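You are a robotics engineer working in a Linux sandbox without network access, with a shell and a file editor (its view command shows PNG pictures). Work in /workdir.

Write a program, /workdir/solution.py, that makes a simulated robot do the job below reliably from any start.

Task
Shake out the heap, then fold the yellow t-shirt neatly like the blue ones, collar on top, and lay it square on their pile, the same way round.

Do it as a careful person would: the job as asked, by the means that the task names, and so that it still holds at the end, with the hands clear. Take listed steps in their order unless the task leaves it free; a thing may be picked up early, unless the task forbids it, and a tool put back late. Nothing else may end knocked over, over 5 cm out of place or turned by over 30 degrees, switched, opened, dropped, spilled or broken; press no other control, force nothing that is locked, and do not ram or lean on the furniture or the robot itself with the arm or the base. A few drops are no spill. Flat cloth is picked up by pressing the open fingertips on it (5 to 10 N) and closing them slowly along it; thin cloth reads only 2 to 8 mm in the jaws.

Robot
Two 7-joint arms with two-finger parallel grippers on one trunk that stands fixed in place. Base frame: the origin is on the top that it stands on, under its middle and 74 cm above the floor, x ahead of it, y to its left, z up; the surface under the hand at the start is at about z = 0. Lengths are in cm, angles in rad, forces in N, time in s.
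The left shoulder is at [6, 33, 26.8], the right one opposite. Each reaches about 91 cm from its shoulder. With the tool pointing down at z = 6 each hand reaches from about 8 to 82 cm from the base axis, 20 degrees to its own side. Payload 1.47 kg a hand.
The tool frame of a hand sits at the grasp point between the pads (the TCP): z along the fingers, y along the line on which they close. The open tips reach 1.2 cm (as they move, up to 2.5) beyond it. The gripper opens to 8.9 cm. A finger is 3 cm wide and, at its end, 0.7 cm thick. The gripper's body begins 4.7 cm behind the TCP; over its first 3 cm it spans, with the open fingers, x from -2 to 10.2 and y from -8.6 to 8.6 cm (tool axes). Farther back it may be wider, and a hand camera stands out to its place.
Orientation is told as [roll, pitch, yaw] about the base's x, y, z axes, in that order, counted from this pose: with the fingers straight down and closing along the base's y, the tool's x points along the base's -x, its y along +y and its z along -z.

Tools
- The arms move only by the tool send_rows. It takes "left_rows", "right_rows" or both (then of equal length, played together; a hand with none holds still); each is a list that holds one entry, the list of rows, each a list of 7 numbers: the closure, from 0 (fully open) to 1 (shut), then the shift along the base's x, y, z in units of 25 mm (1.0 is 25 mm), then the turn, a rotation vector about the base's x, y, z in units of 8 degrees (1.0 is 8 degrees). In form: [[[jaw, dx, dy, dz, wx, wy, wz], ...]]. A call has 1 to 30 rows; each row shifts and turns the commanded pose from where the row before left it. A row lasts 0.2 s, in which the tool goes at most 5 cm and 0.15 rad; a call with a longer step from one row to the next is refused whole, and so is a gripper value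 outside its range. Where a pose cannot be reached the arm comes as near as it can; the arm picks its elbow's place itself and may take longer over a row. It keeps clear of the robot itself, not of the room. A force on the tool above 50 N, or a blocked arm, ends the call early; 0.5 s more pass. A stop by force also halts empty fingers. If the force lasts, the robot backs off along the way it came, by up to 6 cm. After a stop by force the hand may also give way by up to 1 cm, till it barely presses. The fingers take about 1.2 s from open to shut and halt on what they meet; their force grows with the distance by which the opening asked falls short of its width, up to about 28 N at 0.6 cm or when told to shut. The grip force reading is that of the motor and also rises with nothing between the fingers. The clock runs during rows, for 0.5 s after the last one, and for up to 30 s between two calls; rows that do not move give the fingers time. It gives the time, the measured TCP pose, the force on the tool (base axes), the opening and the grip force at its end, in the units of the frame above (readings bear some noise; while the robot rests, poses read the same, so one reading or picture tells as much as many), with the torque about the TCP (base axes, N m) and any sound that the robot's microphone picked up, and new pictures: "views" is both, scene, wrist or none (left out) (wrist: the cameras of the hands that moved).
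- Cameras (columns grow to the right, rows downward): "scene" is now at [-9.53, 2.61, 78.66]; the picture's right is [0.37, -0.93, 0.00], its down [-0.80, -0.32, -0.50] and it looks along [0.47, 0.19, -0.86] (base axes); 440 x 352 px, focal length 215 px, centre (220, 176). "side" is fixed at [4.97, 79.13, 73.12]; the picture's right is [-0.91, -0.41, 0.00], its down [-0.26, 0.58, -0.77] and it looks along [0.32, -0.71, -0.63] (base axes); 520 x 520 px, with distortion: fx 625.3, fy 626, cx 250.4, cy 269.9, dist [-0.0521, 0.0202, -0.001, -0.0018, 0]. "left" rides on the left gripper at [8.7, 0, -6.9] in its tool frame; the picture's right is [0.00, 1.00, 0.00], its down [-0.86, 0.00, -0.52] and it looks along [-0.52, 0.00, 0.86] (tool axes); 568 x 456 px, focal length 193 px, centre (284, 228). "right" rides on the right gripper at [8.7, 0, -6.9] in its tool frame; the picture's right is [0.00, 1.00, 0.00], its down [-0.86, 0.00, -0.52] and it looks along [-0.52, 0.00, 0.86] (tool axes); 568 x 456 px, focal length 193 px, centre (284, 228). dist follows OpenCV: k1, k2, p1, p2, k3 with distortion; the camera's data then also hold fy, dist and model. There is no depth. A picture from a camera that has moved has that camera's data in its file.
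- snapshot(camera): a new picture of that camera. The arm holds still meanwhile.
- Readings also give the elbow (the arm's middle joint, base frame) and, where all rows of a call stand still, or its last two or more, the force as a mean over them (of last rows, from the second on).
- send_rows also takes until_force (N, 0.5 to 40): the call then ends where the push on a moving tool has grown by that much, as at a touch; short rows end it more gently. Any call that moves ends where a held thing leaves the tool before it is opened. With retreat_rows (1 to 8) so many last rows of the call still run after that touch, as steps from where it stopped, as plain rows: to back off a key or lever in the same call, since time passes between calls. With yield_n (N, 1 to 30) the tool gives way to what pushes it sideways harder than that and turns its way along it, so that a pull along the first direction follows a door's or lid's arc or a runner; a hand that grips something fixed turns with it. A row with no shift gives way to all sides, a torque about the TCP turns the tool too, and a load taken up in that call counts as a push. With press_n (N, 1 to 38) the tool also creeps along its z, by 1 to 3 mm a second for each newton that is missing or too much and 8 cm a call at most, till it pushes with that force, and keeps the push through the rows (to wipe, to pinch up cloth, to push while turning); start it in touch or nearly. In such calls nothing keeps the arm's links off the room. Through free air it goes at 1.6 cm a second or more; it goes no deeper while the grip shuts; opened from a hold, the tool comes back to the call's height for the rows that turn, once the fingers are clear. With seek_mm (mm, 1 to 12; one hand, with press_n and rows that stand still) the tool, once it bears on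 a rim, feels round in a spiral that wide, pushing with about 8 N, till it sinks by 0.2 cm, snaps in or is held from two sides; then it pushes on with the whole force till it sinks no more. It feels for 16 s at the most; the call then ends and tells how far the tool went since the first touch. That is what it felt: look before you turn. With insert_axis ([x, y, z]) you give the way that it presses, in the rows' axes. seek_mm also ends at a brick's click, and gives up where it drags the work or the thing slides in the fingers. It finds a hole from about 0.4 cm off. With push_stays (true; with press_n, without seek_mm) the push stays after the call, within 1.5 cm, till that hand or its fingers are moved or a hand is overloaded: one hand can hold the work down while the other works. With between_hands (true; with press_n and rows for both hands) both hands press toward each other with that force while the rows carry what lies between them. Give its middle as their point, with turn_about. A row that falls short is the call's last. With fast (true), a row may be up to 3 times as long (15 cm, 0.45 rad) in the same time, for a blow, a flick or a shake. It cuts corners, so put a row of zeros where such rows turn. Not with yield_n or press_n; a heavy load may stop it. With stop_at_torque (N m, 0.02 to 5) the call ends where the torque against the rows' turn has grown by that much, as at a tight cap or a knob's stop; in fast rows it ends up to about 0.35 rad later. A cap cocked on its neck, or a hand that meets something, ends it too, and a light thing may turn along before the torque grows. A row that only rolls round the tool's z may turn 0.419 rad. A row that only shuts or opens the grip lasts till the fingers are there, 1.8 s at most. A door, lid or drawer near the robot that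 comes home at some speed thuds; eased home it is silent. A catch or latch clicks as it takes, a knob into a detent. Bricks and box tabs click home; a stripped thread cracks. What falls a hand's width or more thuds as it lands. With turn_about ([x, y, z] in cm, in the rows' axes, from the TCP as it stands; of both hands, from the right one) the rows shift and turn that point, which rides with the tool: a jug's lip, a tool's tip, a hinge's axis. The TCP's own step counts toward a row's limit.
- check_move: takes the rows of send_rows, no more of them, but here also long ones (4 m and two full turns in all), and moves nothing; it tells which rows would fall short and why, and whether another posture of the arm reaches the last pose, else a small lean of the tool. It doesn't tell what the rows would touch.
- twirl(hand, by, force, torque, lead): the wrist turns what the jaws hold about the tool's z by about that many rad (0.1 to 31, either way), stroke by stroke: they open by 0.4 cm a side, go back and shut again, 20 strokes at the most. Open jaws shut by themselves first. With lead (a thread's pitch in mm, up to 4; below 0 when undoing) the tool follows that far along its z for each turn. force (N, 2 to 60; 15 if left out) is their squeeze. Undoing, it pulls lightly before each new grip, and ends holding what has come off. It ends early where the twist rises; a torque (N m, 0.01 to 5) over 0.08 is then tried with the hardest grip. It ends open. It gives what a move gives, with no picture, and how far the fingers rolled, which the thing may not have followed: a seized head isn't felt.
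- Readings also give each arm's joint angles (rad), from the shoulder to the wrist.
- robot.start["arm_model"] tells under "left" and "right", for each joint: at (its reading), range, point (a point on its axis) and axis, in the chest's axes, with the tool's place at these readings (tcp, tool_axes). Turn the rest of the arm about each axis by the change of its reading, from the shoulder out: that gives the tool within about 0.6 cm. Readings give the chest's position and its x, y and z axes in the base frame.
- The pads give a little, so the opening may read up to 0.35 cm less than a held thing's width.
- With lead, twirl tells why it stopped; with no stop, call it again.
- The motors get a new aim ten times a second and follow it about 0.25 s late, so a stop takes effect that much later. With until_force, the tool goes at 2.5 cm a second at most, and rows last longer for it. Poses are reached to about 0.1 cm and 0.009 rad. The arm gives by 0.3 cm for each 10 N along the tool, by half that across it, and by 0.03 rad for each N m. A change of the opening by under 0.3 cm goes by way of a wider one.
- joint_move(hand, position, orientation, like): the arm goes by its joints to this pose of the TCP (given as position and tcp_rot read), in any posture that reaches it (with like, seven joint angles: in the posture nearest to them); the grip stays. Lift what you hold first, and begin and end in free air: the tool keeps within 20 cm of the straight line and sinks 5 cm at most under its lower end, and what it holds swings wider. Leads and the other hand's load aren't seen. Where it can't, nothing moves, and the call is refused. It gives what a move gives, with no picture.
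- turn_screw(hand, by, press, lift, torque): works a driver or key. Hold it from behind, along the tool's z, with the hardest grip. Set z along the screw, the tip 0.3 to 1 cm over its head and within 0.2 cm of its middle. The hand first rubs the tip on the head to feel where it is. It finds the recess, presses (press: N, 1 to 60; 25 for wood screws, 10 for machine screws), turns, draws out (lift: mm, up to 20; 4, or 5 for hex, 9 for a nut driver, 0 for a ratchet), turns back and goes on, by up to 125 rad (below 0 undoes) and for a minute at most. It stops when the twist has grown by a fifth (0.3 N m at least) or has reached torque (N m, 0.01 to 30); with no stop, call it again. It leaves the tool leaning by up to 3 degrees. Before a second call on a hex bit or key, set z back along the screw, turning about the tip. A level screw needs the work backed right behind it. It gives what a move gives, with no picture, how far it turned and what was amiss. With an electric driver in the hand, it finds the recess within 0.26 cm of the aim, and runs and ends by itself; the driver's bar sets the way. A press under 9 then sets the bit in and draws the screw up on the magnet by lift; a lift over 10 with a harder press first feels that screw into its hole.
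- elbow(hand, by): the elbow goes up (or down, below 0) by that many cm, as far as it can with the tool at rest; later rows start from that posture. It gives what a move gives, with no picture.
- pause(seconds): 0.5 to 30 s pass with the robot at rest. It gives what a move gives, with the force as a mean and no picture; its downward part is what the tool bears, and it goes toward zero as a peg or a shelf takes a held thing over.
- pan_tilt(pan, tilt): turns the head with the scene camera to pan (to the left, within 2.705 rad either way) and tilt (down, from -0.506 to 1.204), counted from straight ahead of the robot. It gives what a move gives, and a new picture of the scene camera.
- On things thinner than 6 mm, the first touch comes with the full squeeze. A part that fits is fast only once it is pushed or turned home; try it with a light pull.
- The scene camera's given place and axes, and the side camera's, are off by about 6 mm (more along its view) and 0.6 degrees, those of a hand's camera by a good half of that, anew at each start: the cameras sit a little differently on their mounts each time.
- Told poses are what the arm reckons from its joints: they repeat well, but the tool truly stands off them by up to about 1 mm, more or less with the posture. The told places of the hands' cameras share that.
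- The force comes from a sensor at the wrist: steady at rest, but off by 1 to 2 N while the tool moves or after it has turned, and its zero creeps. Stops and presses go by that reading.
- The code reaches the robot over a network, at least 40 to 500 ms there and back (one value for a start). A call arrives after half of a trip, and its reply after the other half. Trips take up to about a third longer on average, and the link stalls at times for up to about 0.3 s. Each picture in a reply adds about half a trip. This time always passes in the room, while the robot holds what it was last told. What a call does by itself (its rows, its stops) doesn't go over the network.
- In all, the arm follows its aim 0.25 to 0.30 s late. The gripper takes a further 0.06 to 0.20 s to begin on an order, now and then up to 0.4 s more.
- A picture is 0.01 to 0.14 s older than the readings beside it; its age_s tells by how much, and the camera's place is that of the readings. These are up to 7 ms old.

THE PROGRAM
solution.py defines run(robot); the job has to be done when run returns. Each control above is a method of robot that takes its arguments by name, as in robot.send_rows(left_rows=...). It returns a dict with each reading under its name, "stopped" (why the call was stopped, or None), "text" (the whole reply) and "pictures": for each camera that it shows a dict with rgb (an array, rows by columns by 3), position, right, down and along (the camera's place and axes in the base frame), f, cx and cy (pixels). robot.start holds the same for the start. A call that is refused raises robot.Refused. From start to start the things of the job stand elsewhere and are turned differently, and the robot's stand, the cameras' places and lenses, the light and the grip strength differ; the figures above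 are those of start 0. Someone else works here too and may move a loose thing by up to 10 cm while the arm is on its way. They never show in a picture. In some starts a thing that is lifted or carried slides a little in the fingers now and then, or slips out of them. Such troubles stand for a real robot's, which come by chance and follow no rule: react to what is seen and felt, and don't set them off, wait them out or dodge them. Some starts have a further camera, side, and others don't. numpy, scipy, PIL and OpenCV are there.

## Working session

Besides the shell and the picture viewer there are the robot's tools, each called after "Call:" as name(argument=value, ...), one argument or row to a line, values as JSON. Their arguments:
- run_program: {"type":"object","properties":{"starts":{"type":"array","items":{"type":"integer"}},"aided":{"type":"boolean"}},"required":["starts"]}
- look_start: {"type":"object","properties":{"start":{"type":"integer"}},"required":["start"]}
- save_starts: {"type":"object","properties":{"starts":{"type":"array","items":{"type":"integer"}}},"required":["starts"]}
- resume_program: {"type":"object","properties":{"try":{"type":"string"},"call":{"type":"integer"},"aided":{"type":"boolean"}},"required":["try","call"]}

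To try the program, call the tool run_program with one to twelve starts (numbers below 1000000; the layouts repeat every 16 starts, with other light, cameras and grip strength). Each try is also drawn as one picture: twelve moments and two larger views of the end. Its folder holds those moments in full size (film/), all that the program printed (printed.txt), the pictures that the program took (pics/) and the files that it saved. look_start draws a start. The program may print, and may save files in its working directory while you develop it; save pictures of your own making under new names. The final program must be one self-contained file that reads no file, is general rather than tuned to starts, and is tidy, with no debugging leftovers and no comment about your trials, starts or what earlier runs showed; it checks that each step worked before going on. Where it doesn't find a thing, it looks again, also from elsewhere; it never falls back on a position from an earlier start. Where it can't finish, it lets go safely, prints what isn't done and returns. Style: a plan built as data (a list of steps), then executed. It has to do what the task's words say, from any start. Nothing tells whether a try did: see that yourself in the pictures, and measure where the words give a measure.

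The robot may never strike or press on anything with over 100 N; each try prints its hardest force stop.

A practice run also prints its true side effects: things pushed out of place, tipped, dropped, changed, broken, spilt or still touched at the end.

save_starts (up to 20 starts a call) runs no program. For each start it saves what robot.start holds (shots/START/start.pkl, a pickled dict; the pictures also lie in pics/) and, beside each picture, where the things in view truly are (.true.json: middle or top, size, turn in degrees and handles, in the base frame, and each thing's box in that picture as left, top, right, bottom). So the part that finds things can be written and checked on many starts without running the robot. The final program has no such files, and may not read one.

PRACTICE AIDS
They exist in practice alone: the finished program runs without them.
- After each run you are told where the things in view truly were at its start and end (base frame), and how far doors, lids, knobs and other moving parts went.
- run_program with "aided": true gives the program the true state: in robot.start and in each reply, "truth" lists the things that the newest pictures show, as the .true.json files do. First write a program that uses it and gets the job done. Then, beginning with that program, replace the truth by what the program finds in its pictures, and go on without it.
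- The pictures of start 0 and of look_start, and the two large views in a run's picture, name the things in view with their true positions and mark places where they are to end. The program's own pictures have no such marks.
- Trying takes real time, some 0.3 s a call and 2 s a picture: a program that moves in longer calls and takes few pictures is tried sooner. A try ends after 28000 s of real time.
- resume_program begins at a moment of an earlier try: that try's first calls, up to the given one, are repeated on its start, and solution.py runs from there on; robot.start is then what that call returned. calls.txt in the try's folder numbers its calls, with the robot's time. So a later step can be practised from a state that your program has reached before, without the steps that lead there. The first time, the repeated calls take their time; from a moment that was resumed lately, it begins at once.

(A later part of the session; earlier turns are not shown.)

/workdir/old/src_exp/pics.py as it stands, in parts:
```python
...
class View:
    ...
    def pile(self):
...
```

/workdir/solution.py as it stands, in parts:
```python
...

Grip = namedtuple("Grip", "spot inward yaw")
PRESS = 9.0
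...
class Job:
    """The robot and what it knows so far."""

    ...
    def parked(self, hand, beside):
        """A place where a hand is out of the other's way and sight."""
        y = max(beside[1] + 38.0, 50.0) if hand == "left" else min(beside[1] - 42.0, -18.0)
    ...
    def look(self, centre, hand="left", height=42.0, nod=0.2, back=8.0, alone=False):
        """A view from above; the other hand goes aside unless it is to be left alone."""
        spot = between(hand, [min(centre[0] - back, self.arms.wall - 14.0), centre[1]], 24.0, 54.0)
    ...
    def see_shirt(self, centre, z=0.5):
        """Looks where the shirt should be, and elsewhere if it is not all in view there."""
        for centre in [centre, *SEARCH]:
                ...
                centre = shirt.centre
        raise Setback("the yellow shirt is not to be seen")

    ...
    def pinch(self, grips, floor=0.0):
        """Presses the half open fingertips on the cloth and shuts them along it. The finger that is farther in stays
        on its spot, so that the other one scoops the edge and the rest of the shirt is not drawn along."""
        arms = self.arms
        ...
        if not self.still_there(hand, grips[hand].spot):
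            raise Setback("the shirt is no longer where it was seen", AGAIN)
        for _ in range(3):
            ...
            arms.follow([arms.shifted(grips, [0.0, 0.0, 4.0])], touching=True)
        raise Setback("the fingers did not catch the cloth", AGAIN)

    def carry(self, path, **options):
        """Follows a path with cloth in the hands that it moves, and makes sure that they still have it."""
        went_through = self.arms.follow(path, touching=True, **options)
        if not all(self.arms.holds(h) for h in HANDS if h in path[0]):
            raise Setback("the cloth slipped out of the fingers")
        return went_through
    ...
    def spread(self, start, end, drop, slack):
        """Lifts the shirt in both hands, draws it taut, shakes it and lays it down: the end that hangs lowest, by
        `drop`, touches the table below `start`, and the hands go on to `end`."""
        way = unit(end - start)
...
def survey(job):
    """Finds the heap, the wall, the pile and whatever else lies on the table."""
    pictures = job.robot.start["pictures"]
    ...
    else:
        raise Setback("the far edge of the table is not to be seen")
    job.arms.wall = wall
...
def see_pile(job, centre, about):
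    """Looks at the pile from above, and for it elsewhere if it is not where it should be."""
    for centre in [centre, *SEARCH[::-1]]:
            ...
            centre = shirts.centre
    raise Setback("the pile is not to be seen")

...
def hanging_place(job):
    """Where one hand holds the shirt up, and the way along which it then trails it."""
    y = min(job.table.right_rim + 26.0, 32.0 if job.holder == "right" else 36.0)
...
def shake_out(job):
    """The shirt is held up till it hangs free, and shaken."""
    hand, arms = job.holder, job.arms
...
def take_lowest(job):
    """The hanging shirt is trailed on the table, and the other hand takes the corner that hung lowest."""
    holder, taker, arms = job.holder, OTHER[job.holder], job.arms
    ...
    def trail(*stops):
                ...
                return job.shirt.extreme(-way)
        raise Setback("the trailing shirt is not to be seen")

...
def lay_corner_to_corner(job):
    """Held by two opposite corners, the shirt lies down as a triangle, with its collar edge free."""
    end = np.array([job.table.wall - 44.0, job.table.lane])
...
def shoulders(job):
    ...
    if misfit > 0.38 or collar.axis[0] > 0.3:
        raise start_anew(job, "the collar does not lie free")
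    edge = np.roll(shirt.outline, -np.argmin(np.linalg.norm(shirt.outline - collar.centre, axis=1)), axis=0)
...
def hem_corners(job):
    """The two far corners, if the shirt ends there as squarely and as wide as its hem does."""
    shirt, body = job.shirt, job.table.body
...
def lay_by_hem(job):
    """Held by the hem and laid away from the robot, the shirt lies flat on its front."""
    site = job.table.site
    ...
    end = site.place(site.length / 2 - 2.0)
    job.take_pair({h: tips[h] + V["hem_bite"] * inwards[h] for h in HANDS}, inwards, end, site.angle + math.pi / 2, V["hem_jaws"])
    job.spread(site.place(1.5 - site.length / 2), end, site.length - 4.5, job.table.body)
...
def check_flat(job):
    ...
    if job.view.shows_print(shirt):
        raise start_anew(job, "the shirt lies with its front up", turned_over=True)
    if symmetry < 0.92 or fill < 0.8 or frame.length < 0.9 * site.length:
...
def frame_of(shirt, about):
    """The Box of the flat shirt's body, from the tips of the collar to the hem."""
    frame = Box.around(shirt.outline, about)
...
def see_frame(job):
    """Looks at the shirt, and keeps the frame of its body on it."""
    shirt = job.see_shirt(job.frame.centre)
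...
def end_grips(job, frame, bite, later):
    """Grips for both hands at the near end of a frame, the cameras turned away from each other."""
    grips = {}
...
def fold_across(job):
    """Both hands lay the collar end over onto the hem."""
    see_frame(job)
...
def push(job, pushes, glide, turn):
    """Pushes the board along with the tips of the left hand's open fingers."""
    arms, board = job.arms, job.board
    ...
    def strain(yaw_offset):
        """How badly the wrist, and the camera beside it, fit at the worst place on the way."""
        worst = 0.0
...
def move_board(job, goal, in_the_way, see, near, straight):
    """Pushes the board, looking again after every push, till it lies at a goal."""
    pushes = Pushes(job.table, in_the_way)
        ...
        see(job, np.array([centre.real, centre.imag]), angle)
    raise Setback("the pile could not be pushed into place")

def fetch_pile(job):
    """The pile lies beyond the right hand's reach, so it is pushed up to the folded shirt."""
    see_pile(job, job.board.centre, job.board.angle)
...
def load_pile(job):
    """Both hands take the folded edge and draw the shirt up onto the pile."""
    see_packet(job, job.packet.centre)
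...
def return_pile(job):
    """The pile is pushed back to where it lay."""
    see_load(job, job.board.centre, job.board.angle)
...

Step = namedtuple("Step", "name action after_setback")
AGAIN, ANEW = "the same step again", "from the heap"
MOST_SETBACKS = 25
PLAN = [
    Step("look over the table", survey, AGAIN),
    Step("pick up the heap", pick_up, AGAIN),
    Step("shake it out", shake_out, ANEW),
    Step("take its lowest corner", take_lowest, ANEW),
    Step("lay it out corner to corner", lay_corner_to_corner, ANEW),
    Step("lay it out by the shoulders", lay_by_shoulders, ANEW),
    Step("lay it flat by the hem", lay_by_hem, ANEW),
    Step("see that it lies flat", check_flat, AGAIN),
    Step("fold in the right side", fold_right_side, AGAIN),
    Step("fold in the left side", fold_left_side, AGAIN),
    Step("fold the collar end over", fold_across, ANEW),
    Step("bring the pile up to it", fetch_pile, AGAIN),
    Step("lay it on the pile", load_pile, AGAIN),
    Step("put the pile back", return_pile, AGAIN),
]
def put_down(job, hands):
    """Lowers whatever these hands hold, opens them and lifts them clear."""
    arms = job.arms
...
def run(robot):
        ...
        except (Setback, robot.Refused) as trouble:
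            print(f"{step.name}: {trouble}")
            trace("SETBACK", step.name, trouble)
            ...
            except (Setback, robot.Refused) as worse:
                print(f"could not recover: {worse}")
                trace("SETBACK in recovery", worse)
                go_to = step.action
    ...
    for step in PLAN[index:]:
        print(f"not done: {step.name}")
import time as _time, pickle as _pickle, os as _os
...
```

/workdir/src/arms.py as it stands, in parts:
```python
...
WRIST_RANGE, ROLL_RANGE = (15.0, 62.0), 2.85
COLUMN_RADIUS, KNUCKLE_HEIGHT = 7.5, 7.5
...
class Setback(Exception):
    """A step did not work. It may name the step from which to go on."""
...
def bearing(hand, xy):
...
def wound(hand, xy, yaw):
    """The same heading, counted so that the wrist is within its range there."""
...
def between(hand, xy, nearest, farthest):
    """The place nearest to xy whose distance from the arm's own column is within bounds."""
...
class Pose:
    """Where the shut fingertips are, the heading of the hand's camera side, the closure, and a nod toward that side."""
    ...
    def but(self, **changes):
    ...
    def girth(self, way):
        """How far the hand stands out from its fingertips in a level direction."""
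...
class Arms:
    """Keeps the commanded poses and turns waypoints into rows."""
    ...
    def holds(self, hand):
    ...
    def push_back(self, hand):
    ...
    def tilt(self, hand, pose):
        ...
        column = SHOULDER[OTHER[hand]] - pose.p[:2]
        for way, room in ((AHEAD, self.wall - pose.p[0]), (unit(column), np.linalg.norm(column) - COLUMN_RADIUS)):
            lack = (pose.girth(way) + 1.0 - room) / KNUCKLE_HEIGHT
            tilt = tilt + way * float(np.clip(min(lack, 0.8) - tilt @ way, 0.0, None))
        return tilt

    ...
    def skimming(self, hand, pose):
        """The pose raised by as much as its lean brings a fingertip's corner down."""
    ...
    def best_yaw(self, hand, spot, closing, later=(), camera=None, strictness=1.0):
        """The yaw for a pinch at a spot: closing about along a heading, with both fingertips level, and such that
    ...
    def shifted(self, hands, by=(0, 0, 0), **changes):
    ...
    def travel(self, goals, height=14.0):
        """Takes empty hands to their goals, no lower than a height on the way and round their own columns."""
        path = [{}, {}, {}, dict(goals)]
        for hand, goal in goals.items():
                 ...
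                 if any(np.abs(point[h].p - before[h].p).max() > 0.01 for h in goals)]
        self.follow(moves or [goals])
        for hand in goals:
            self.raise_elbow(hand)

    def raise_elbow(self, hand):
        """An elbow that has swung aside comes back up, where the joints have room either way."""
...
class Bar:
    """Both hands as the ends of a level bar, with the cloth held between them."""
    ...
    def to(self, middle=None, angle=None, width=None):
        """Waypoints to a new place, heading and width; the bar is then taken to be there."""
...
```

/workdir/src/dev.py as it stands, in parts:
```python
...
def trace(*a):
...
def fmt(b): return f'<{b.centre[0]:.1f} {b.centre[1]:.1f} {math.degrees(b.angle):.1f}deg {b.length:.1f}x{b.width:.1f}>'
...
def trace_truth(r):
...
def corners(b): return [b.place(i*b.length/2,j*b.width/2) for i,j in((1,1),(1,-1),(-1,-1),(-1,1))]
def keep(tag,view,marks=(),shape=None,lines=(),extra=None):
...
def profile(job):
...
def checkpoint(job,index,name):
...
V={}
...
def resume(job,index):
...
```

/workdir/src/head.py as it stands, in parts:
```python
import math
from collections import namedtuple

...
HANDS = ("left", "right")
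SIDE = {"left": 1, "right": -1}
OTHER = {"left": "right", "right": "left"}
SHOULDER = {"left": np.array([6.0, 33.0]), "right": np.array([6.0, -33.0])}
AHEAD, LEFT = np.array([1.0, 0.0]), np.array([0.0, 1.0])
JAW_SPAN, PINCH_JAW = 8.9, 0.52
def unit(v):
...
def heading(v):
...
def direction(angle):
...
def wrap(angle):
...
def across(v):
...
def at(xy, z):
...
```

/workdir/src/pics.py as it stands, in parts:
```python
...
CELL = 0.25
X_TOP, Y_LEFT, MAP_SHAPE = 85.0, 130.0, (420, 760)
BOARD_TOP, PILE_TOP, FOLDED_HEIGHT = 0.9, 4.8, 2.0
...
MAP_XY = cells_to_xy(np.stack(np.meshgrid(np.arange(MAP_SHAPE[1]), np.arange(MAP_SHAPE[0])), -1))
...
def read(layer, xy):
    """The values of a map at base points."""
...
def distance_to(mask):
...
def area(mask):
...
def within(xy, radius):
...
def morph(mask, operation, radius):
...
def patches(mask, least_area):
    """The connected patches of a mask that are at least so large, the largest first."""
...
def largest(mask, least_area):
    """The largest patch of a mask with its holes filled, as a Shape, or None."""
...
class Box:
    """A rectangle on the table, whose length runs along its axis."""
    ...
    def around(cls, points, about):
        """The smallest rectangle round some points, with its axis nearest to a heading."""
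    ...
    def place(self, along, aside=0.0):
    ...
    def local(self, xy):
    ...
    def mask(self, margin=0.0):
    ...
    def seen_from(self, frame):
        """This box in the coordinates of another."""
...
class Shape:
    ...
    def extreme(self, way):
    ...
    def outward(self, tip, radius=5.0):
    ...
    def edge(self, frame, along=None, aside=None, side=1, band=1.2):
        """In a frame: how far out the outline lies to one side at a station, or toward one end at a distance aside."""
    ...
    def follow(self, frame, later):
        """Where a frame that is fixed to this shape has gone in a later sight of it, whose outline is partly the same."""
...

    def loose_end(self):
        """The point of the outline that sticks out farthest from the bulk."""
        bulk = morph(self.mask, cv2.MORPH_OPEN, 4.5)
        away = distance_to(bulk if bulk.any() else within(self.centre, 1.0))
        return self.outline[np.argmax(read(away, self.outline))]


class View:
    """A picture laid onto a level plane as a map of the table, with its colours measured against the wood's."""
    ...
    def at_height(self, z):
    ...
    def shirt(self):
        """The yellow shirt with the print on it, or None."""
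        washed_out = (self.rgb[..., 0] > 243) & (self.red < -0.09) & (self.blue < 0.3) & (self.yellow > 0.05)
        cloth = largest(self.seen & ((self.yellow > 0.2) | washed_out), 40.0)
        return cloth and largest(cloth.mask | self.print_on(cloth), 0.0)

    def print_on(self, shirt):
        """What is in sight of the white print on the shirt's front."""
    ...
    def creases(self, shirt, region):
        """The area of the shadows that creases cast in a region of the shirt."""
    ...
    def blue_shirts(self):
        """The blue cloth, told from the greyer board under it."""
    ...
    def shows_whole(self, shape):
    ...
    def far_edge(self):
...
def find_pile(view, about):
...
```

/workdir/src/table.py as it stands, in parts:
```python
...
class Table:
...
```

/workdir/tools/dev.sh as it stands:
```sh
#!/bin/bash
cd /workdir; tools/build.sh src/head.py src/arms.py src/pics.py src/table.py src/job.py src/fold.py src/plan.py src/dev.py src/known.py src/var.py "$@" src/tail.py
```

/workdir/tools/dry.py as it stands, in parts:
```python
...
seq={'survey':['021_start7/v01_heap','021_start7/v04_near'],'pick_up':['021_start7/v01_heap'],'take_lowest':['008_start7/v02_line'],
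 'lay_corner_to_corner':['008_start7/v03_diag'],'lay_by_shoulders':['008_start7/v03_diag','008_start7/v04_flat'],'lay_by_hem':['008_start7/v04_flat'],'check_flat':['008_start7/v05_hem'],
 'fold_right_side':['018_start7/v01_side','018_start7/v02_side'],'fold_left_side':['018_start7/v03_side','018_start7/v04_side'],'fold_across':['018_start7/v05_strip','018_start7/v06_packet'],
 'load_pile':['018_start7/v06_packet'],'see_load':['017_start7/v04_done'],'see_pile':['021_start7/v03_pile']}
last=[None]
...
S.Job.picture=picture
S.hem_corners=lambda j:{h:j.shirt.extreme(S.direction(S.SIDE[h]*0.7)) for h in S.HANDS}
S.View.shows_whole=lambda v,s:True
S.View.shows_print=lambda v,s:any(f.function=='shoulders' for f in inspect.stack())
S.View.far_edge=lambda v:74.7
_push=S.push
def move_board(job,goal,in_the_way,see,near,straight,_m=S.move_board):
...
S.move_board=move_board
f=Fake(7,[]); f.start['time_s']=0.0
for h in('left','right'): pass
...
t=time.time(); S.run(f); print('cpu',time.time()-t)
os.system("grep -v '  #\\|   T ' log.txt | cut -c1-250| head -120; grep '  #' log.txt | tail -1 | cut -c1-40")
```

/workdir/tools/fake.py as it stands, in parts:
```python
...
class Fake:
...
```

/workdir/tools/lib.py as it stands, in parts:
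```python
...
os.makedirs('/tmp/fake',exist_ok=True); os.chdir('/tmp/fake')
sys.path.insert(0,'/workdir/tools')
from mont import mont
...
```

View /workdir/view/a.png

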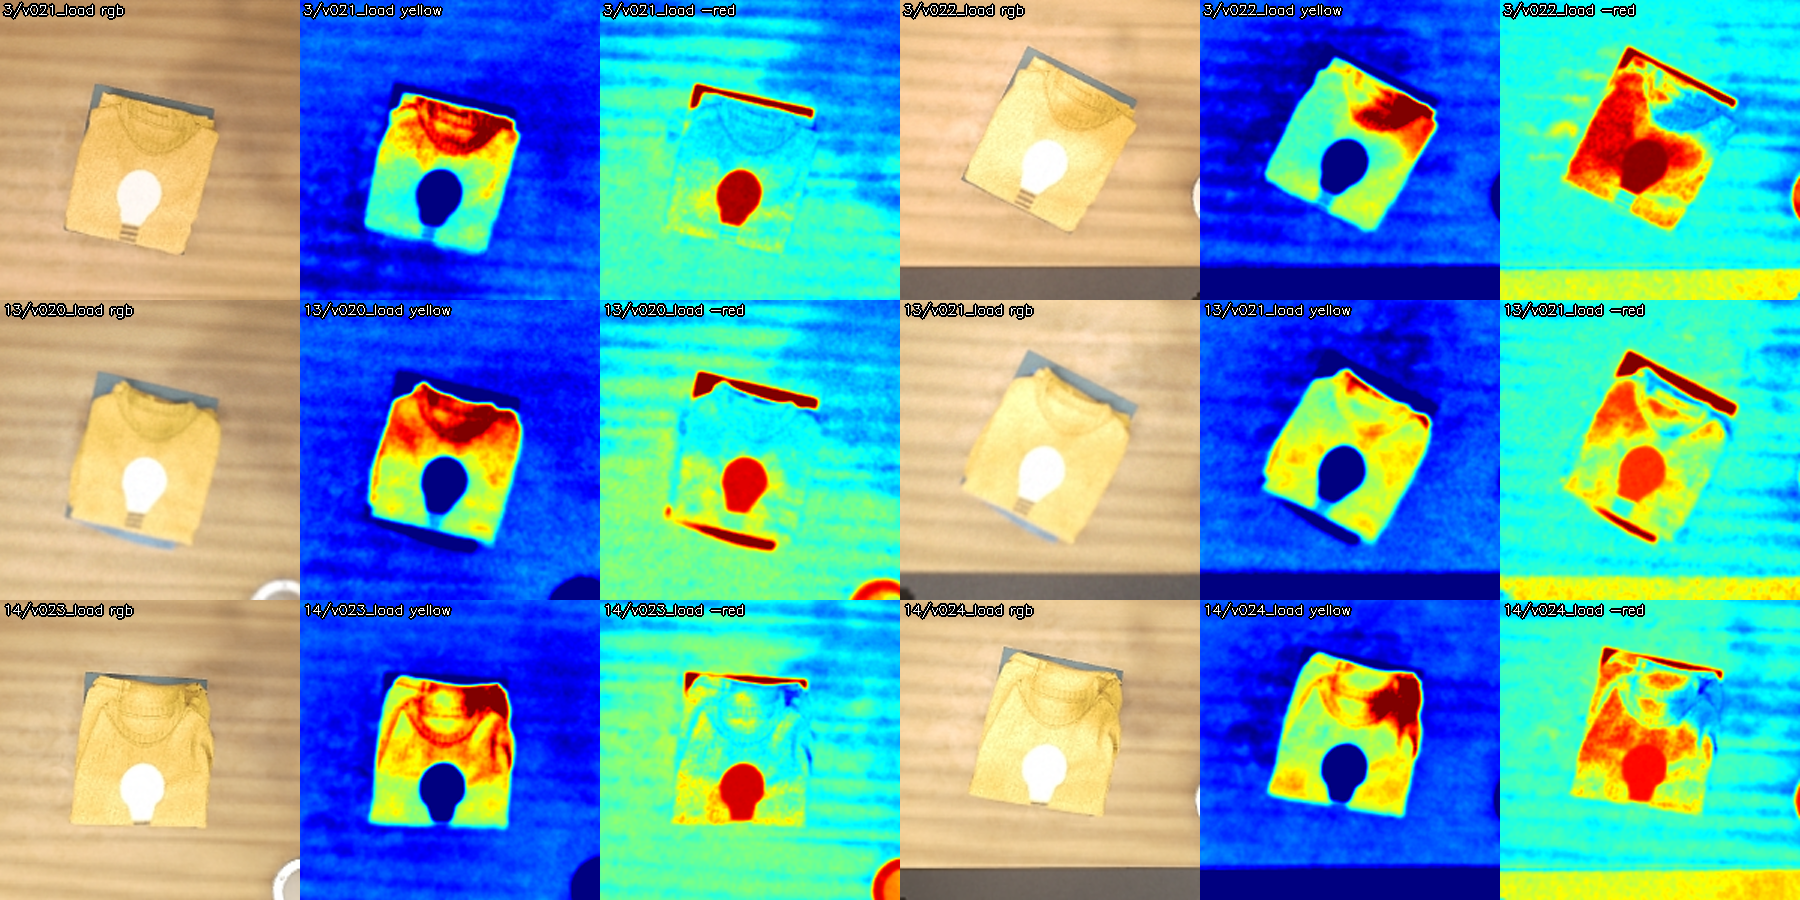

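```bash
cd /workdir && cat > /tmp/gl2.py <<'E'
import sys; sys.path.insert(0,'/workdir/tools')
from lib import *
g=load('head','arms','pics'); globals().update(g)
def new(self):
    peak=cv2.dilate(cv2.GaussianBlur(self.yellow*self.seen,(0,0),2.0),np.ones((13,13)))
    cloth=largest(self.seen&(peak>0.13)&(self.yellow>np.minimum(0.45*peak,0.2)),40.0)
    return cloth and largest(cloth.mask | self.print_on(cloth), 0.0)
fs=[];ls=[];n=0;wood=[]
files=sorted(glob.glob('/workdir/runs/02[36]_start*/v*.pkl'))+sorted(glob.glob('/workdir/runs/02[12]_start*/v*heap.pkl'))
for k,f in enumerate(files):
    pic,t=pickle.load(open(f,'rb')); v=View(pic,6.8 if 'load' in f else 0.5); a=v.shirt(); b=new(v); n+=1
    if b is not None:
        far=v.seen&(distance_to(b.mask)>2.0); wood.append((round(float(cv2.GaussianBlur(v.yellow*far,(0,0),2.0).max()),3),f[14:]))
    if (a is None)!=(b is None): print(f,a and a.area,b and b.area)
    if a is None or b is None: continue
    d=area(a.mask^b.mask)
    if d>6:
        print(f[14:],round(a.area),round(b.area),round(d))
        im=np.clip(v.rgb[...,::-1],0,255).astype(np.uint8)
        for s,c in((a,(255,0,0)),(b,(0,0,255))): im[s.mask&~morph(s.mask,cv2.MORPH_ERODE,0.25)]=c
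        c=np.rint([(Y_LEFT-b.centre[1])/CELL,(X_TOP-b.centre[0])/CELL]).astype(int)
        im=np.pad(im,((120,120),(120,120),(0,0)))[c[1]:c[1]+240,c[0]:c[0]+240]
        cv2.imwrite(f'/tmp/fake/g{k}.png',im); fs.append(f'/tmp/fake/g{k}.png'); ls.append(f[15:-4].replace('_start','/'))
print(n,sorted(wood)[::-1][:12])
mont(fs[:40],'/workdir/view/a.png',8,240,ls[:40])
E
timeout 550 python3 /tmp/gl2.py
```

```text
023_start11/v005_diag.pkl 1044 1052 8
023_start11/v006_shoulders.pkl 1042 1051 8
023_start11/v023_load.pkl 516 529 13
023_start11/v024_load.pkl 534 536 8
023_start12/v002_survey.pkl 276 285 10
023_start12/v003_heap.pkl 274 281 7
023_start12/v005_diag.pkl 1011 1078 68
023_start12/v006_shoulders.pkl 1065 1079 14
023_start12/v007_open.pkl 1156 1234 78
023_start12/v021_load.pkl 499 512 13
023_start12/v022_load.pkl 500 512 13
023_start12/v023_load.pkl 496 507 18
023_start12/v024_load.pkl 499 514 26
023_start12/v025_load.pkl 329 284 70
023_start13/v005_diag.pkl 1199 1215 16
023_start13/v006_shoulders.pkl 1197 1214 16
023_start13/v007_open.pkl 1080 1089 9
023_start13/v023_load.pkl 537 502 77
023_start13/v024_load.pkl 122 510 388
023_start13/v025_load.pkl 383 558 175
023_start13/v026_load.pkl 178 508 330
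023_start13/v027_load.pkl 204 500 295
023_start15/v005_diag.pkl 1180 1193 12
023_start15/v006_heap.pkl 1180 1192 12
023_start15/v007_line.pkl 506 524 17
023_start15/v008_diag.pkl 1049 1082 33
023_start15/v009_shoulders.pkl 1058 1080 23
023_start15/v010_open.pkl 1137 1143 6
023_start15/v011_heap.pkl 1568 1578 10
023_start15/v012_line.pkl 616 632 17
023_start15/v013_diag.pkl 1010 1023 13
023_start15/v014_shoulders.pkl 1006 1018 12
023_start15/v016_diag.pkl 1010 1023 13
023_start15/v017_shoulders.pkl 1009 1022 13
023_start2/v013_line.pkl 425 432 7
023_start3/v005_diag.pkl 1211 1221 10
023_start3/v006_heap.pkl 1206 1219 13
023_start3/v007_line.pkl 575 584 9
023_start3/v008_diag.pkl 936 978 42
023_start3/v009_shoulders.pkl 945 977 32
023_start3/v010_open.pkl 1218 1237 19
023_start3/v011_heap.pkl 1205 1237 32
023_start3/v012_line.pkl 637 648 12
023_start3/v013_diag.pkl 811 836 25
023_start3/v014_shoulders.pkl 813 834 21
023_start3/v016_heap.pkl 838 846 7
023_start3/v019_diag.pkl 902 957 55
023_start3/v020_shoulders.pkl 901 952 51
023_start3/v021_open.pkl 1411 1420 8
023_start3/v022_heap.pkl 1408 1417 9
023_start9/v007_line.pkl 583 606 23
023_start9/v008_diag.pkl 1159 1163 6
023_start9/v011_heap.pkl 1619 1626 7
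023_start9/v012_line.pkl 608 630 22
023_start9/v016_line.pkl 651 659 9
023_start9/v017_diag.pkl 1033 1050 17
023_start9/v018_shoulders.pkl 1031 1050 20
023_start9/v019_open.pkl 950 957 7
026_start0/v014_line.pkl 304 317 13
026_start11/v018_line.pkl 580 592 11
026_start12/v002_survey.pkl 276 285 9
026_start12/v003_heap.pkl 275 282 7
026_start12/v004_heap.pkl 274 283 8
026_start12/v005_heap.pkl 275 281 7
026_start12/v006_heap.pkl 275 281 6
026_start12/v008_diag.pkl 651 654 15
026_start12/v009_heap.pkl 640 655 16
026_start12/v011_line.pkl 506 513 6
026_start12/v012_diag.pkl 909 936 27
026_start12/v013_shoulders.pkl 908 934 26
026_start12/v014_open.pkl 1096 1110 16
026_start12/v016_flat.pkl 1599 1607 8
026_start12/v017_side.pkl 1364 1370 7
026_start12/v018_side.pkl 1279 1285 7
026_start12/v023_diag.pkl 885 1077 192
026_start12/v024_heap.pkl 1067 1081 18
026_start12/v025_line.pkl 342 364 22
026_start13/v006_diag.pkl 1202 1216 15
026_start13/v007_shoulders.pkl 1200 1217 17
026_start13/v008_open.pkl 1195 1205 10
026_start13/v020_load.pkl 256 483 228
026_start13/v021_load.pkl 308 492 183
026_start14/v007_open.pkl 1079 1085 7
026_start14/v012_side.pkl 1274 1281 7
026_start14/v023_load.pkl 335 519 184
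026_start14/v024_load.pkl 487 520 32
026_start15/v005_diag.pkl 810 822 12
026_start15/v006_heap.pkl 806 820 14
026_start15/v007_line.pkl 495 503 8
026_start15/v009_diag.pkl 356 368 13
026_start15/v010_heap.pkl 351 366 15
026_start15/v011_line.pkl 415 429 14
026_start15/v013_diag.pkl 1299 1316 17
026_start15/v014_heap.pkl 1298 1315 17
026_start15/v016_line.pkl 479 527 48
026_start3/v006_diag.pkl 1171 1192 21
026_start3/v007_shoulders.pkl 1175 1190 16
026_start3/v008_open.pkl 1348 1370 22
026_start3/v009_flat.pkl 1730 1750 20
026_start3/v010_side.pkl 1340 1357 17
026_start3/v011_side.pkl 1046 1053 8
026_start3/v012_side.pkl 971 978 6
026_start3/v013_strip.pkl 972 979 7
026_start3/v021_load.pkl 198 479 281
026_start3/v022_load.pkl 408 349 179
026_start9/v005_diag.pkl 1181 1189 8
026_start9/v006_shoulders.pkl 1180 1189 8
026_start9/v020_load.pkl 276 472 195
026_start9/v021_load.pkl 455 474 25
022_start12/v01_heap.pkl 283 296 13
539 [(0.466, '023_start13/v018_pile.pkl'), (0.442, '023_start12/v018_pile.pkl'), (0.352, '023_start13/v004_line.pkl'), (0.349, '026_start13/v004_line.pkl'), (0.348, '026_start13/v005_line.pkl'), (0.347, '026_start13/v003_heap.pkl'), (0.343, '026_start10/v005_line.pkl'), (0.341, '026_start15/v016_line.pkl'), (0.338, '026_start0/v016_diag.pkl'), (0.338, '023_start13/v003_heap.pkl'), (0.337, '026_start0/v010_line.pkl'), (0.337, '023_start15/v012_line.pkl')]
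```

View /workdir/view/a.png

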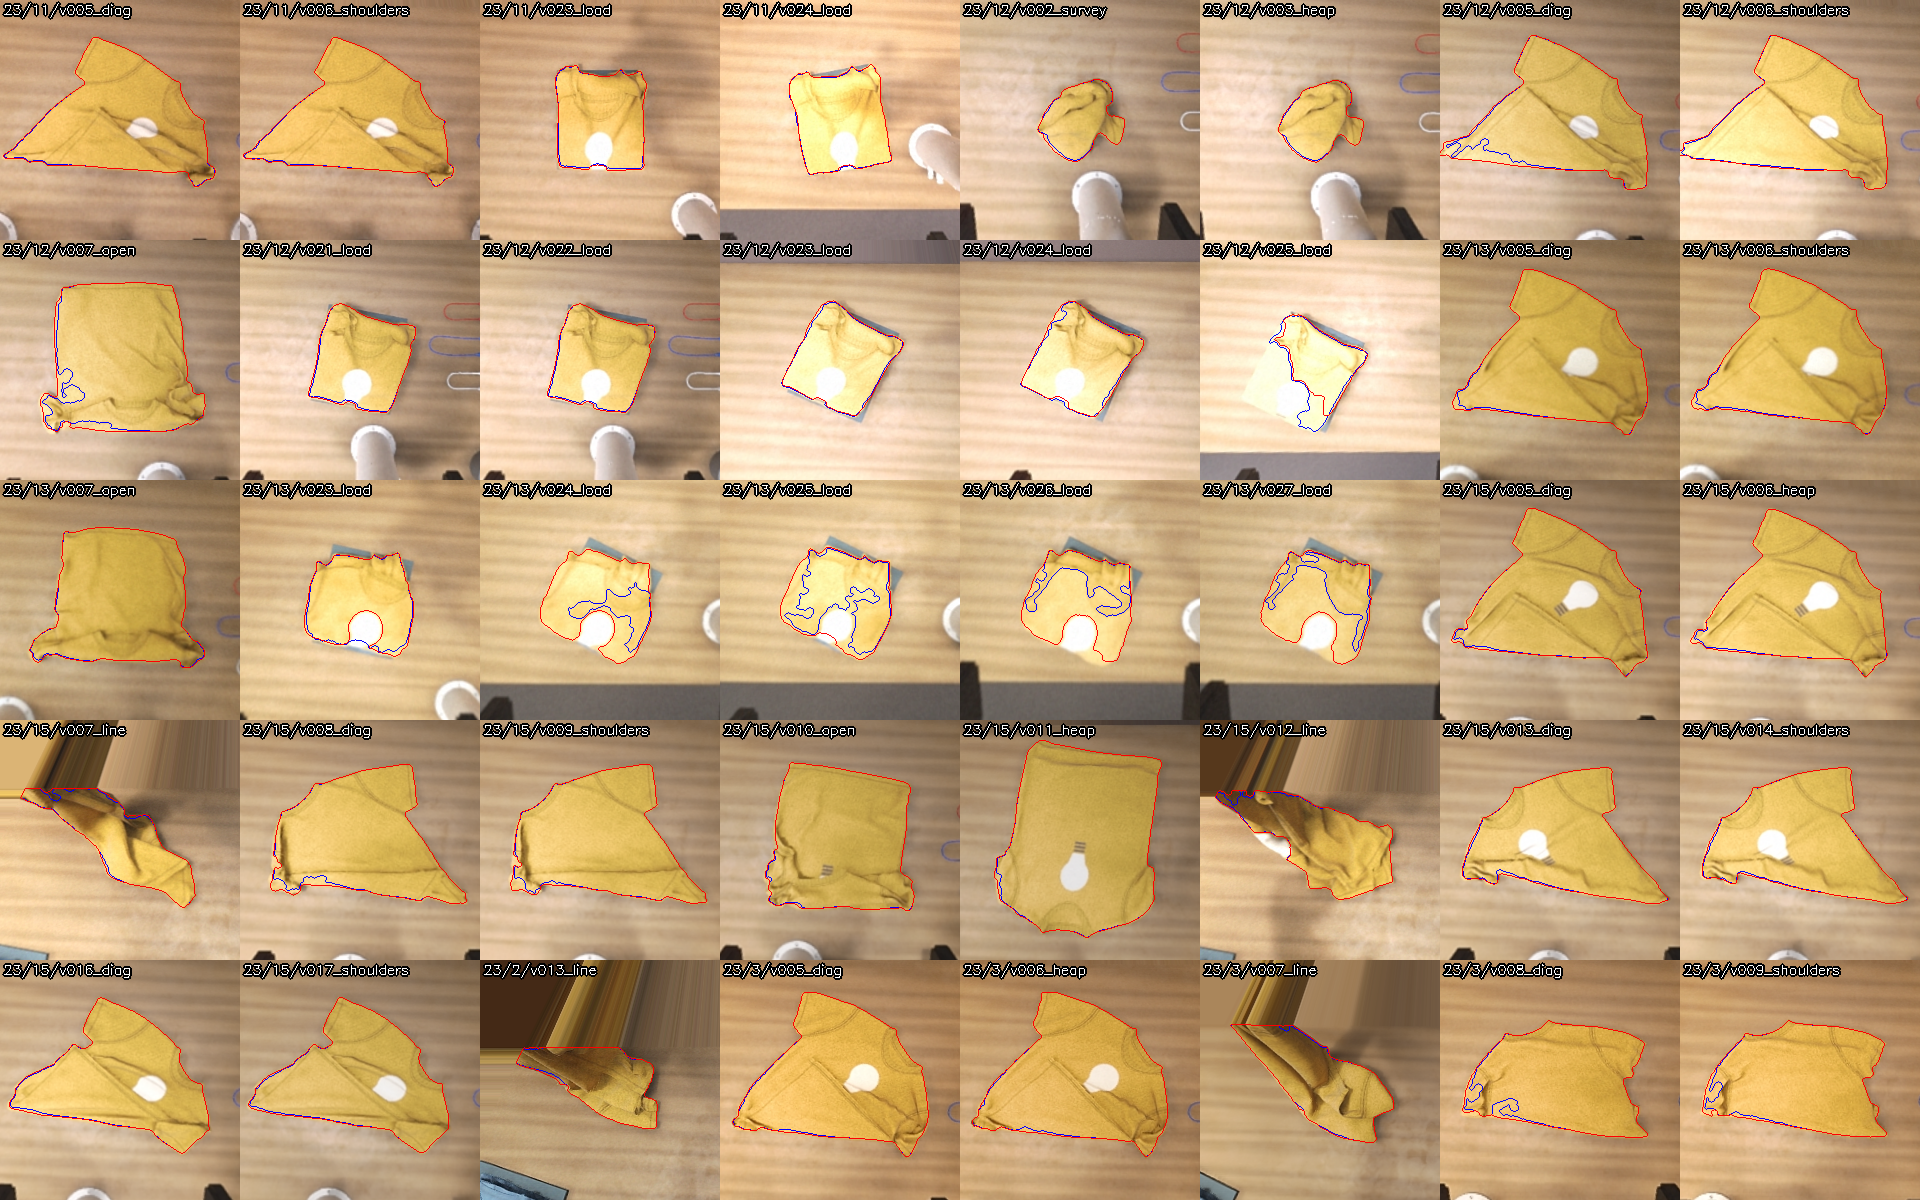

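```bash
cd /workdir && cat > /tmp/gl3.py <<'E'
import sys; sys.path.insert(0,'/workdir/tools')
from lib import *
g=load('head','arms','pics'); globals().update(g)
def new(self):
    clipped=np.clip((self.rgb[...,0]-235)/15,0,1)
    yellow=self.seen*(self.yellow+clipped*(self.blue<0.3)*0.5*np.clip(-self.red,0,None)*(self.yellow>0.02))
    peak=cv2.dilate(cv2.GaussianBlur(yellow,(0,0),2.0),np.ones((13,13)))
    cloth=largest((peak>0.13)&(yellow>np.minimum(0.45*peak,0.2)),40.0)
    return cloth and largest(cloth.mask | self.print_on(cloth), 0.0),yellow
fs=[];ls=[]
for k,f in enumerate(['023_start12/v025_load','026_start3/v022_load','023_start12/v024_load','026_start13/v021_load']):
    pic,t=pickle.load(open('/workdir/runs/'+f+'.pkl','rb')); v=View(pic,6.8); sh,y=new(v)
    c=np.rint([(Y_LEFT-sh.centre[1])/CELL,(X_TOP-sh.centre[0])/CELL]).astype(int)
    for d in((0,-25),(10,-25),(20,-30),(0,-70),(0,70),(20,0)):
        p=(c[1]+d[0],c[0]+d[1]); print(f,d,v.rgb[p].round(),[round(float(l[p]),2) for l in(v.yellow,v.red,v.blue,v.light)])
    cut=lambda im:im[max(c[1]-90,0):c[1]+110,c[0]-100:c[0]+100]
    im=np.clip(v.rgb[...,::-1],0,255).astype(np.uint8); im[sh.mask&~morph(sh.mask,cv2.MORPH_ERODE,0.25)]=(0,0,255)
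    for j,im in enumerate([im,cv2.applyColorMap(np.clip(v.yellow*500+50,0,255).astype(np.uint8),cv2.COLORMAP_JET),cv2.applyColorMap(np.clip(y*500+50,0,255).astype(np.uint8),cv2.COLORMAP_JET)]):
        cv2.imwrite(f'/tmp/fake/g{k}{j}.png',cut(im)); fs.append(f'/tmp/fake/g{k}{j}.png'); ls.append(f[9:]+' '+['rgb','yellow','new'][j])
mont(fs,'/workdir/view/a.png',6,300,ls)
E
python3 /tmp/gl3.py
```

```text
023_start12/v025_load (0, -25) [255. 255. 207.] [0.11, -0.13, 0.1, 0.19]
023_start12/v025_load (10, -25) [254. 254. 209.] [0.09, -0.13, 0.12, 0.19]
023_start12/v025_load (20, -30) [253. 253. 253.] [-0.09, -0.13, 0.3, 0.19]
023_start12/v025_load (0, -70) [255. 239. 209.] [-0.01, -0.07, 0.11, 0.13]
023_start12/v025_load (0, 70) [255. 239. 215.] [-0.04, -0.06, 0.13, 0.12]
023_start12/v025_load (20, 0) [255. 255. 203.] [0.12, -0.13, 0.08, 0.19]
026_start3/v022_load (0, -25) [255. 250. 179.] [0.13, -0.16, 0.16, 0.29]
026_start3/v022_load (10, -25) [252. 246. 179.] [0.11, -0.17, 0.19, 0.3]
026_start3/v022_load (20, -30) [252. 232. 155.] [0.16, -0.12, 0.05, 0.24]
026_start3/v022_load (0, -70) [246. 204. 161.] [-0.08, -0.01, 0.1, 0.11]
026_start3/v022_load (0, 70) [223. 183. 131.] [0.01, 0.0, -0.01, 0.0]
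026_start3/v022_load (20, 0) [254. 255. 254.] [-0.18, -0.19, 0.51, 0.33]
023_start12/v024_load (0, -25) [254. 245. 184.] [0.17, -0.11, 0.03, 0.24]
023_start12/v024_load (10, -25) [255. 249. 190.] [0.16, -0.11, 0.04, 0.25]
023_start12/v024_load (20, -30) [255. 255. 205.] [0.12, -0.14, 0.12, 0.27]
023_start12/v024_load (0, -70) [228. 198. 165.] [-0.01, -0.0, 0.02, 0.03]
023_start12/v024_load (0, 70) [213. 189. 161.] [-0.01, -0.02, 0.05, -0.03]
023_start12/v024_load (20, 0) [254. 255. 255.] [-0.08, -0.14, 0.33, 0.27]
026_start13/v021_load (0, -25) [255. 233. 146.] [0.22, -0.05, -0.11, 0.23]
026_start13/v021_load (10, -25) [253. 233. 144.] [0.23, -0.06, -0.11, 0.23]
026_start13/v021_load (20, -30) [252. 234. 153.] [0.19, -0.07, -0.05, 0.25]
026_start13/v021_load (0, -70) [226. 197. 152.] [-0.01, -0.01, 0.04, 0.08]
026_start13/v021_load (0, 70) [212. 182. 135.] [0.01, 0.01, -0.0, 0.01]
026_start13/v021_load (20, 0) [253. 253. 253.] [-0.17, -0.14, 0.43, 0.32]
```

View /workdir/view/a.png

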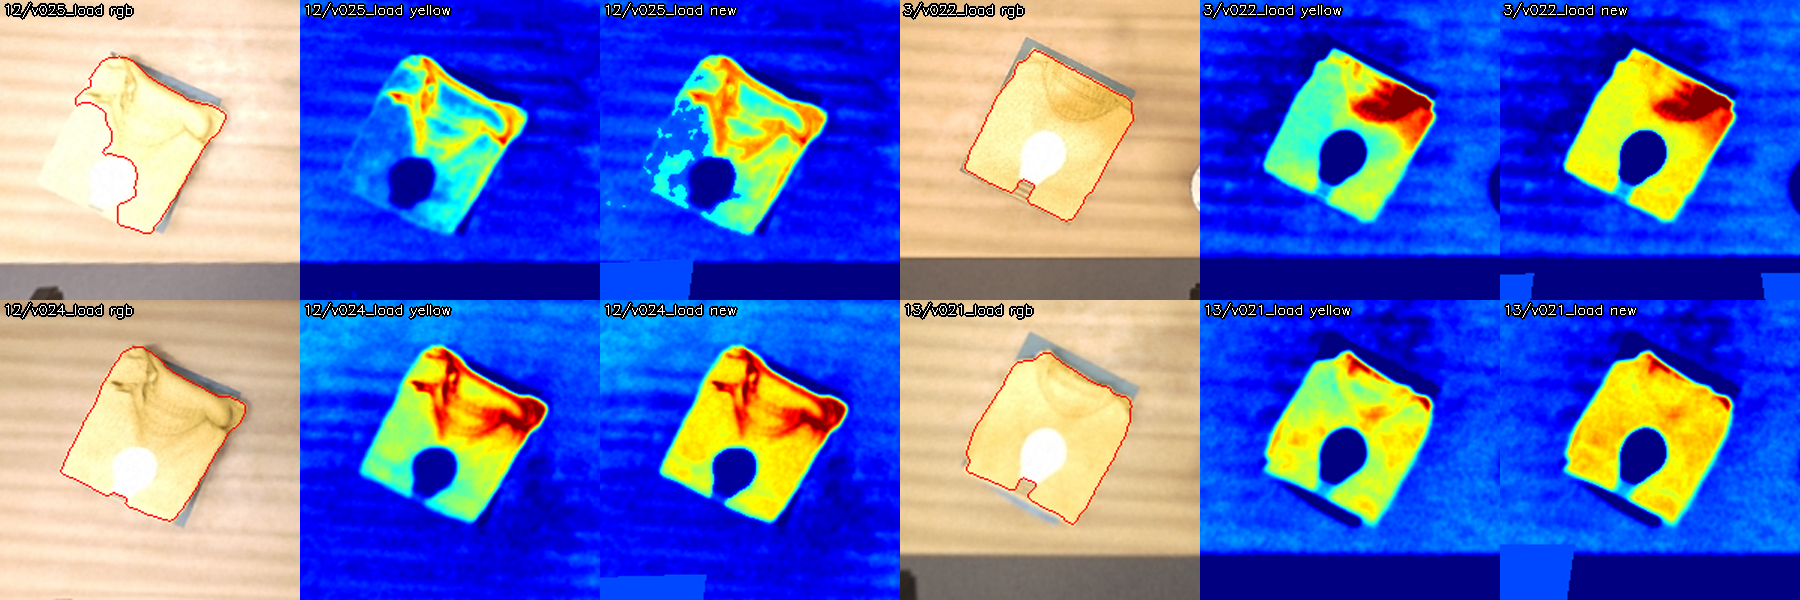

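```bash
cd /workdir && cp -r src src_026 && python3 - <<'E'
import re
def sub(f,a,b):
    s=open(f).read(); assert s.count(a)==1,(f,a,s.count(a)); open(f,'w').write(s.replace(a,b))
sub('src/pics.py','''        """The yellow shirt with the print on it, or None."""
        washed_out = (self.rgb[..., 0] > 243) & (self.red < -0.09) & (self.blue < 0.3) & (self.yellow > 0.05)
        cloth = largest(self.seen & ((self.yellow > 0.2) | washed_out), 40.0)
''','''        """The yellow shirt with the print on it, or None. Glare pales the cloth, so it is judged by its surroundings."""
        clipped = np.clip((self.rgb[..., 0] - 235) / 15, 0, 1) * (self.yellow > 0.02) * (self.blue < 0.3)
        yellow = self.seen * (self.yellow + 0.5 * clipped * np.maximum(-self.red, 0.0))
        peak = cv2.dilate(cv2.GaussianBlur(yellow, (0, 0), 2.0), np.ones((13, 13)))
        cloth = largest((peak > 0.13) & (yellow > np.minimum(0.45 * peak, 0.2)), 40.0)
''')
sub('src/pics.py','''    def loose_end(self):
        """The point of the outline that sticks out farthest from the bulk."""
        bulk = morph(self.mask, cv2.MORPH_OPEN, 4.5)
        away = distance_to(bulk if bulk.any() else within(self.centre, 1.0))
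        return self.outline[np.argmax(read(away, self.outline))]
''','''    def looseness(self):
        """How far each point of the outline sticks out from the bulk."""
        bulk = morph(self.mask, cv2.MORPH_OPEN, 4.5)
        return read(distance_to(bulk if bulk.any() else within(self.centre, 1.0)), self.outline)
''')
sub('src/arms.py','''        for way, room in ((AHEAD, self.wall - pose.p[0]), (unit(column), np.linalg.norm(column) - COLUMN_RADIUS)):
            lack = (pose.girth(way) + 1.0 - room) / KNUCKLE_HEIGHT
            tilt = tilt + way * float(np.clip(min(lack, 0.8) - tilt @ way, 0.0, None))
''','''        toward, gap = unit(column), np.linalg.norm(column) - COLUMN_RADIUS
        for way, least in ((AHEAD, (pose.girth(AHEAD) + 1.0 + pose.p[0] - self.wall) / KNUCKLE_HEIGHT),
                           (toward, (pose.girth(toward) + 1.0 - gap) / KNUCKLE_HEIGHT), (toward, (11.5 - gap) / 18.0)):
            tilt = tilt + way * max(min(least, 0.8) - tilt @ way, 0.0)
''')
sub('src/arms.py','''        """Takes empty hands to their goals, no lower than a height on the way and round their own columns."""
        path =''','''        """Takes empty hands to their goals; an arm that falls short goes on once its elbow is up."""
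        for last_try in (False, True):
            try:
                return self.follow(self.route(goals, height))
            except Setback:
                if last_try or self.reply["stopped"]:
                    raise
            finally:
                for hand in goals:
                    self.raise_elbow(hand)

    def route(self, goals, height):
        """Waypoints to some goals, no lower than a height on the way and round the arms' own columns."""
        path =''')
sub('src/arms.py','''        self.follow(moves or [goals])
        for hand in goals:
            self.raise_elbow(hand)
''','''        return moves or [goals]
''')
sub('src/head.py','from collections import namedtuple','from collections import Counter, namedtuple')
E
cat > src/job.py <<'E'
# ---------------------------------------------------------------- looking, pinching, spreading

Grip = namedtuple("Grip", "spot inward yaw")
PRESS = 9.0
LOOK_HEIGHTS = (42.0, 45.0, 48.0)
SEARCH = [(36, 15), (36, 50), (36, -15), (22, 80), (55, 15), (18, 5), (55, 60)]
AGAIN, ANEW = "the same step again", "from the heap"


class Job:
    """The robot and what it knows so far."""

    def __init__(self, robot):
        self.robot, self.arms = robot, Arms(robot)
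        self.table = self.view = self.shirt = self.doubted = None
        self.holder, self.handovers, self.end_to_take = "right", 1, None
        self.lays, self.refusals = 0, Counter()
        self.frame = self.framed = self.packet = None
        self.board = self.top_shirt = self.load = None
        self.pile_out = False

    def picture(self, hand):
        reply = self.robot.snapshot(camera=hand)
        trace_truth(reply)
        return View(reply["pictures"][hand])

    def parked(self, hand, beside):
        """A place where a hand is out of the other's way and sight."""
        y = max(beside[1] + 38.0, 50.0) if hand == "left" else min(beside[1] - 42.0, -18.0)
        return Pose([32.0, y, 38.0], SIDE[hand] * 0.7, 0.0)

    def look(self, centre, hand="left", height=42.0, nod=0.2, back=8.0, alone=False):
        """A view from above; the other hand goes aside unless it is to be left alone."""
        spot = between(hand, [min(centre[0] - back, self.arms.wall - 14.0), centre[1]], 24.0, 54.0)
        goals = {hand: Pose(at(spot, height), wound(hand, spot, 0.0), 0.0, nod)}
        if not alone:
            goals[OTHER[hand]] = self.parked(OTHER[hand], spot)
        self.arms.travel(goals)
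        return self.picture(hand)

    def see_shirt(self, centre, z=0.5):
        """Looks where the shirt should be, and elsewhere if it is not all in view there."""
        for centre in [centre, *SEARCH]:
            for height in LOOK_HEIGHTS:
                view = self.look(centre, height=height).at_height(z)
                shirt = view.shirt()
                if shirt is None:
                    break
                if view.shows_whole(shirt) or height == LOOK_HEIGHTS[-1]:
                    self.view, self.shirt = view, shirt
                    return shirt
                centre = shirt.centre
        raise Setback("the yellow shirt is not to be seen")

    def shows_front(self):
        return area(self.view.print_on(self.shirt)) > 15.0

    def grip(self, hand, spot, inward, closing, later=(), **wishes):
        return Grip(spot, inward, self.arms.best_yaw(hand, spot, closing, later, **wishes))

    def still_there(self, hand, spot):
        """Whether the hovering hand sees the shirt's outline near a spot as it was seen before. A doubt is dropped
        where a fresh look from above has led to the same spot."""
        view = self.picture(hand)
        near = view.seen & self.view.seen & within(spot, 5.5)
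        cloth = near & self.shirt.mask & (distance_to(self.view.yellow < 0.2) > 1.5)
        if not cloth.any() or (self.doubted is not None and np.linalg.norm(spot - self.doubted) < 2.0):
            self.doubted = None
            return True
        alike = view.yellow > np.median(view.yellow[cloth]) - 0.15
        gone, come = area(cloth & ~alike), area(near & alike & (distance_to(self.shirt.mask) > 2.0))
        trace("hover", hand, gone, come)
        self.doubted = spot if gone > 6.0 or come > 10.0 else None
        return self.doubted is None

    def pinch(self, grips, floor=0.0):
        """Presses the half open fingertips on the cloth and shuts them along it. The finger that is farther in stays
        on its spot, so that the other one scoops the edge and the rest of the shirt is not drawn along."""
        arms = self.arms

        def opened(grip, z):
            closing = across(direction(grip.yaw))
            start = grip.spot - (1 - PINCH_JAW) * JAW_SPAN / 2 * (closing @ grip.inward) * closing
            return Pose(at(start, floor + z), grip.yaw, PINCH_JAW)

        def shut(hand, z):
            return arms.skimming(hand, Pose(at(grips[hand].spot - 0.2 * grips[hand].inward, floor + z), grips[hand].yaw, 1.0))

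        arms.travel({h: opened(g, 13.0) for h, g in grips.items()}, height=floor + 13.0)
        hand = next(iter(grips))
        if not self.still_there(hand, grips[hand].spot):
            raise Setback("the shirt is no longer where it was seen", AGAIN)
        for _ in range(3):
            arms.follow([{h: opened(g, 4.0) for h, g in grips.items()}], touching=True)
            unloaded, depths = {h: arms.push_back(h) for h in grips}, dict.fromkeys(grips, 0.4)

            def pressing():
                return {h: arms.skimming(h, opened(g, -depths[h])) for h, g in grips.items()}

            for rows in (3, 1, 1, 1):
                arms.follow([{**pressing(), "rows": rows}], touching=True)
                lacking = {h: PRESS - (arms.push_back(h) - unloaded[h]) for h in grips}
                depths = {h: depths[h] + 0.06 * lacking[h] for h in grips}
                if max(lacking.values()) < 4.0:
                    break
            arms.follow([pressing(), {**{h: shut(h, 0.25 - depths[h]) for h in grips}, "rows": 7},
                         {**{h: shut(h, 0.35 - depths[h]) for h in grips}, "rows": 3}], touching=True)
            grips = {h: g._replace(spot=g.spot + g.inward) for h, g in grips.items() if not arms.holds(h)}
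            if not grips:
                return
            trace("missed", list(grips))
            arms.follow([arms.shifted(grips, [0.0, 0.0, 1.2], jaw=PINCH_JAW)], touching=True)
        raise Setback("the fingers did not catch the cloth", AGAIN)

    def carry(self, path, **options):
        """Follows a path with cloth in the hands that it moves, and makes sure that they still have it."""
        went_through = self.arms.follow(path, touching=True, **options)
        if not all(self.arms.holds(h) for h in HANDS if h in path[0]):
            raise Setback("the cloth slipped out of the fingers")
        return went_through

    def let_go(self, hands, jaw=0.55):
        self.arms.follow([self.arms.shifted(hands, jaw=jaw)], touching=True)
        self.arms.follow([self.arms.shifted(hands, [0.0, 0.0, 9.0])])

    def put_down(self, hands):
        """Lowers whatever these hands hold, opens them and lifts them clear."""
        arms = self.arms
        for hand in hands:
            if arms.holds(hand) and arms.pose[hand].p[2] > 14.0:
                arms.follow([{hand: arms.pose[hand].but(p=at(arms.pose[hand].p, 14.0))}], touching=True)
        arms.follow([arms.shifted(hands, jaw=0.3)], touching=True)
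        arms.follow([{h: arms.pose[h].but(p=at(arms.pose[h].p, max(arms.pose[h].p[2], 18.0))) for h in hands}], touching=True)

    def stroke_out(self, ways, z, length=3.0):
        """Lets go while each hand moves on its way, so that the trailing finger turns down the edge that was in the jaws."""
        arms = self.arms
        path = [{h: arms.skimming(h, Pose(at(arms.pose[h].p[:2] + along * way, height), arms.pose[h].yaw, 0.72))
                 for h, way in ways.items()} for along, height in ((0.5, z + 0.3), (0.5 + length, z), (0.5 + length, z + 9.0))]
        arms.follow([{**path[0], "rows": 3}, {**path[1], "rows": 3}, path[2]], touching=True)

    def shake(self, hands, by):
        here, there = self.arms.shifted(hands), self.arms.shifted(hands, np.array(by))
        self.carry([there, there, here, here] * 2, step=14.5, fast=True)

    def take_pair(self, tips, bite, end, angle):
        """Pinches two tips of the outline, closing along the line between them, for a spread that ends at a place and heading."""
        line = tips["left"] - tips["right"]
        turn, half = wrap(angle - heading(line)), np.linalg.norm(line) / 2 * direction(angle)
        grips = {}
        for hand, tip in tips.items():
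            inward = -self.shirt.outward(tip)
            later = [(at(stop + SIDE[hand] * half, 5.0), turn) for stop in (end, np.array([self.table.wall - 48.0, end[1]]))]
            grips[hand] = self.grip(hand, tip + bite * inward, inward, heading(line), later)
        self.pinch(grips)

    def spread(self, start, end, drop, slack):
        """Lifts the shirt in both hands, draws it taut, shakes it and lays it down: the end that hangs lowest, by
        `drop`, touches the table below `start`, and the hands go on to `end`."""
        self.lays += 1
        way = unit(end - start)
        bar = Bar(self.arms)
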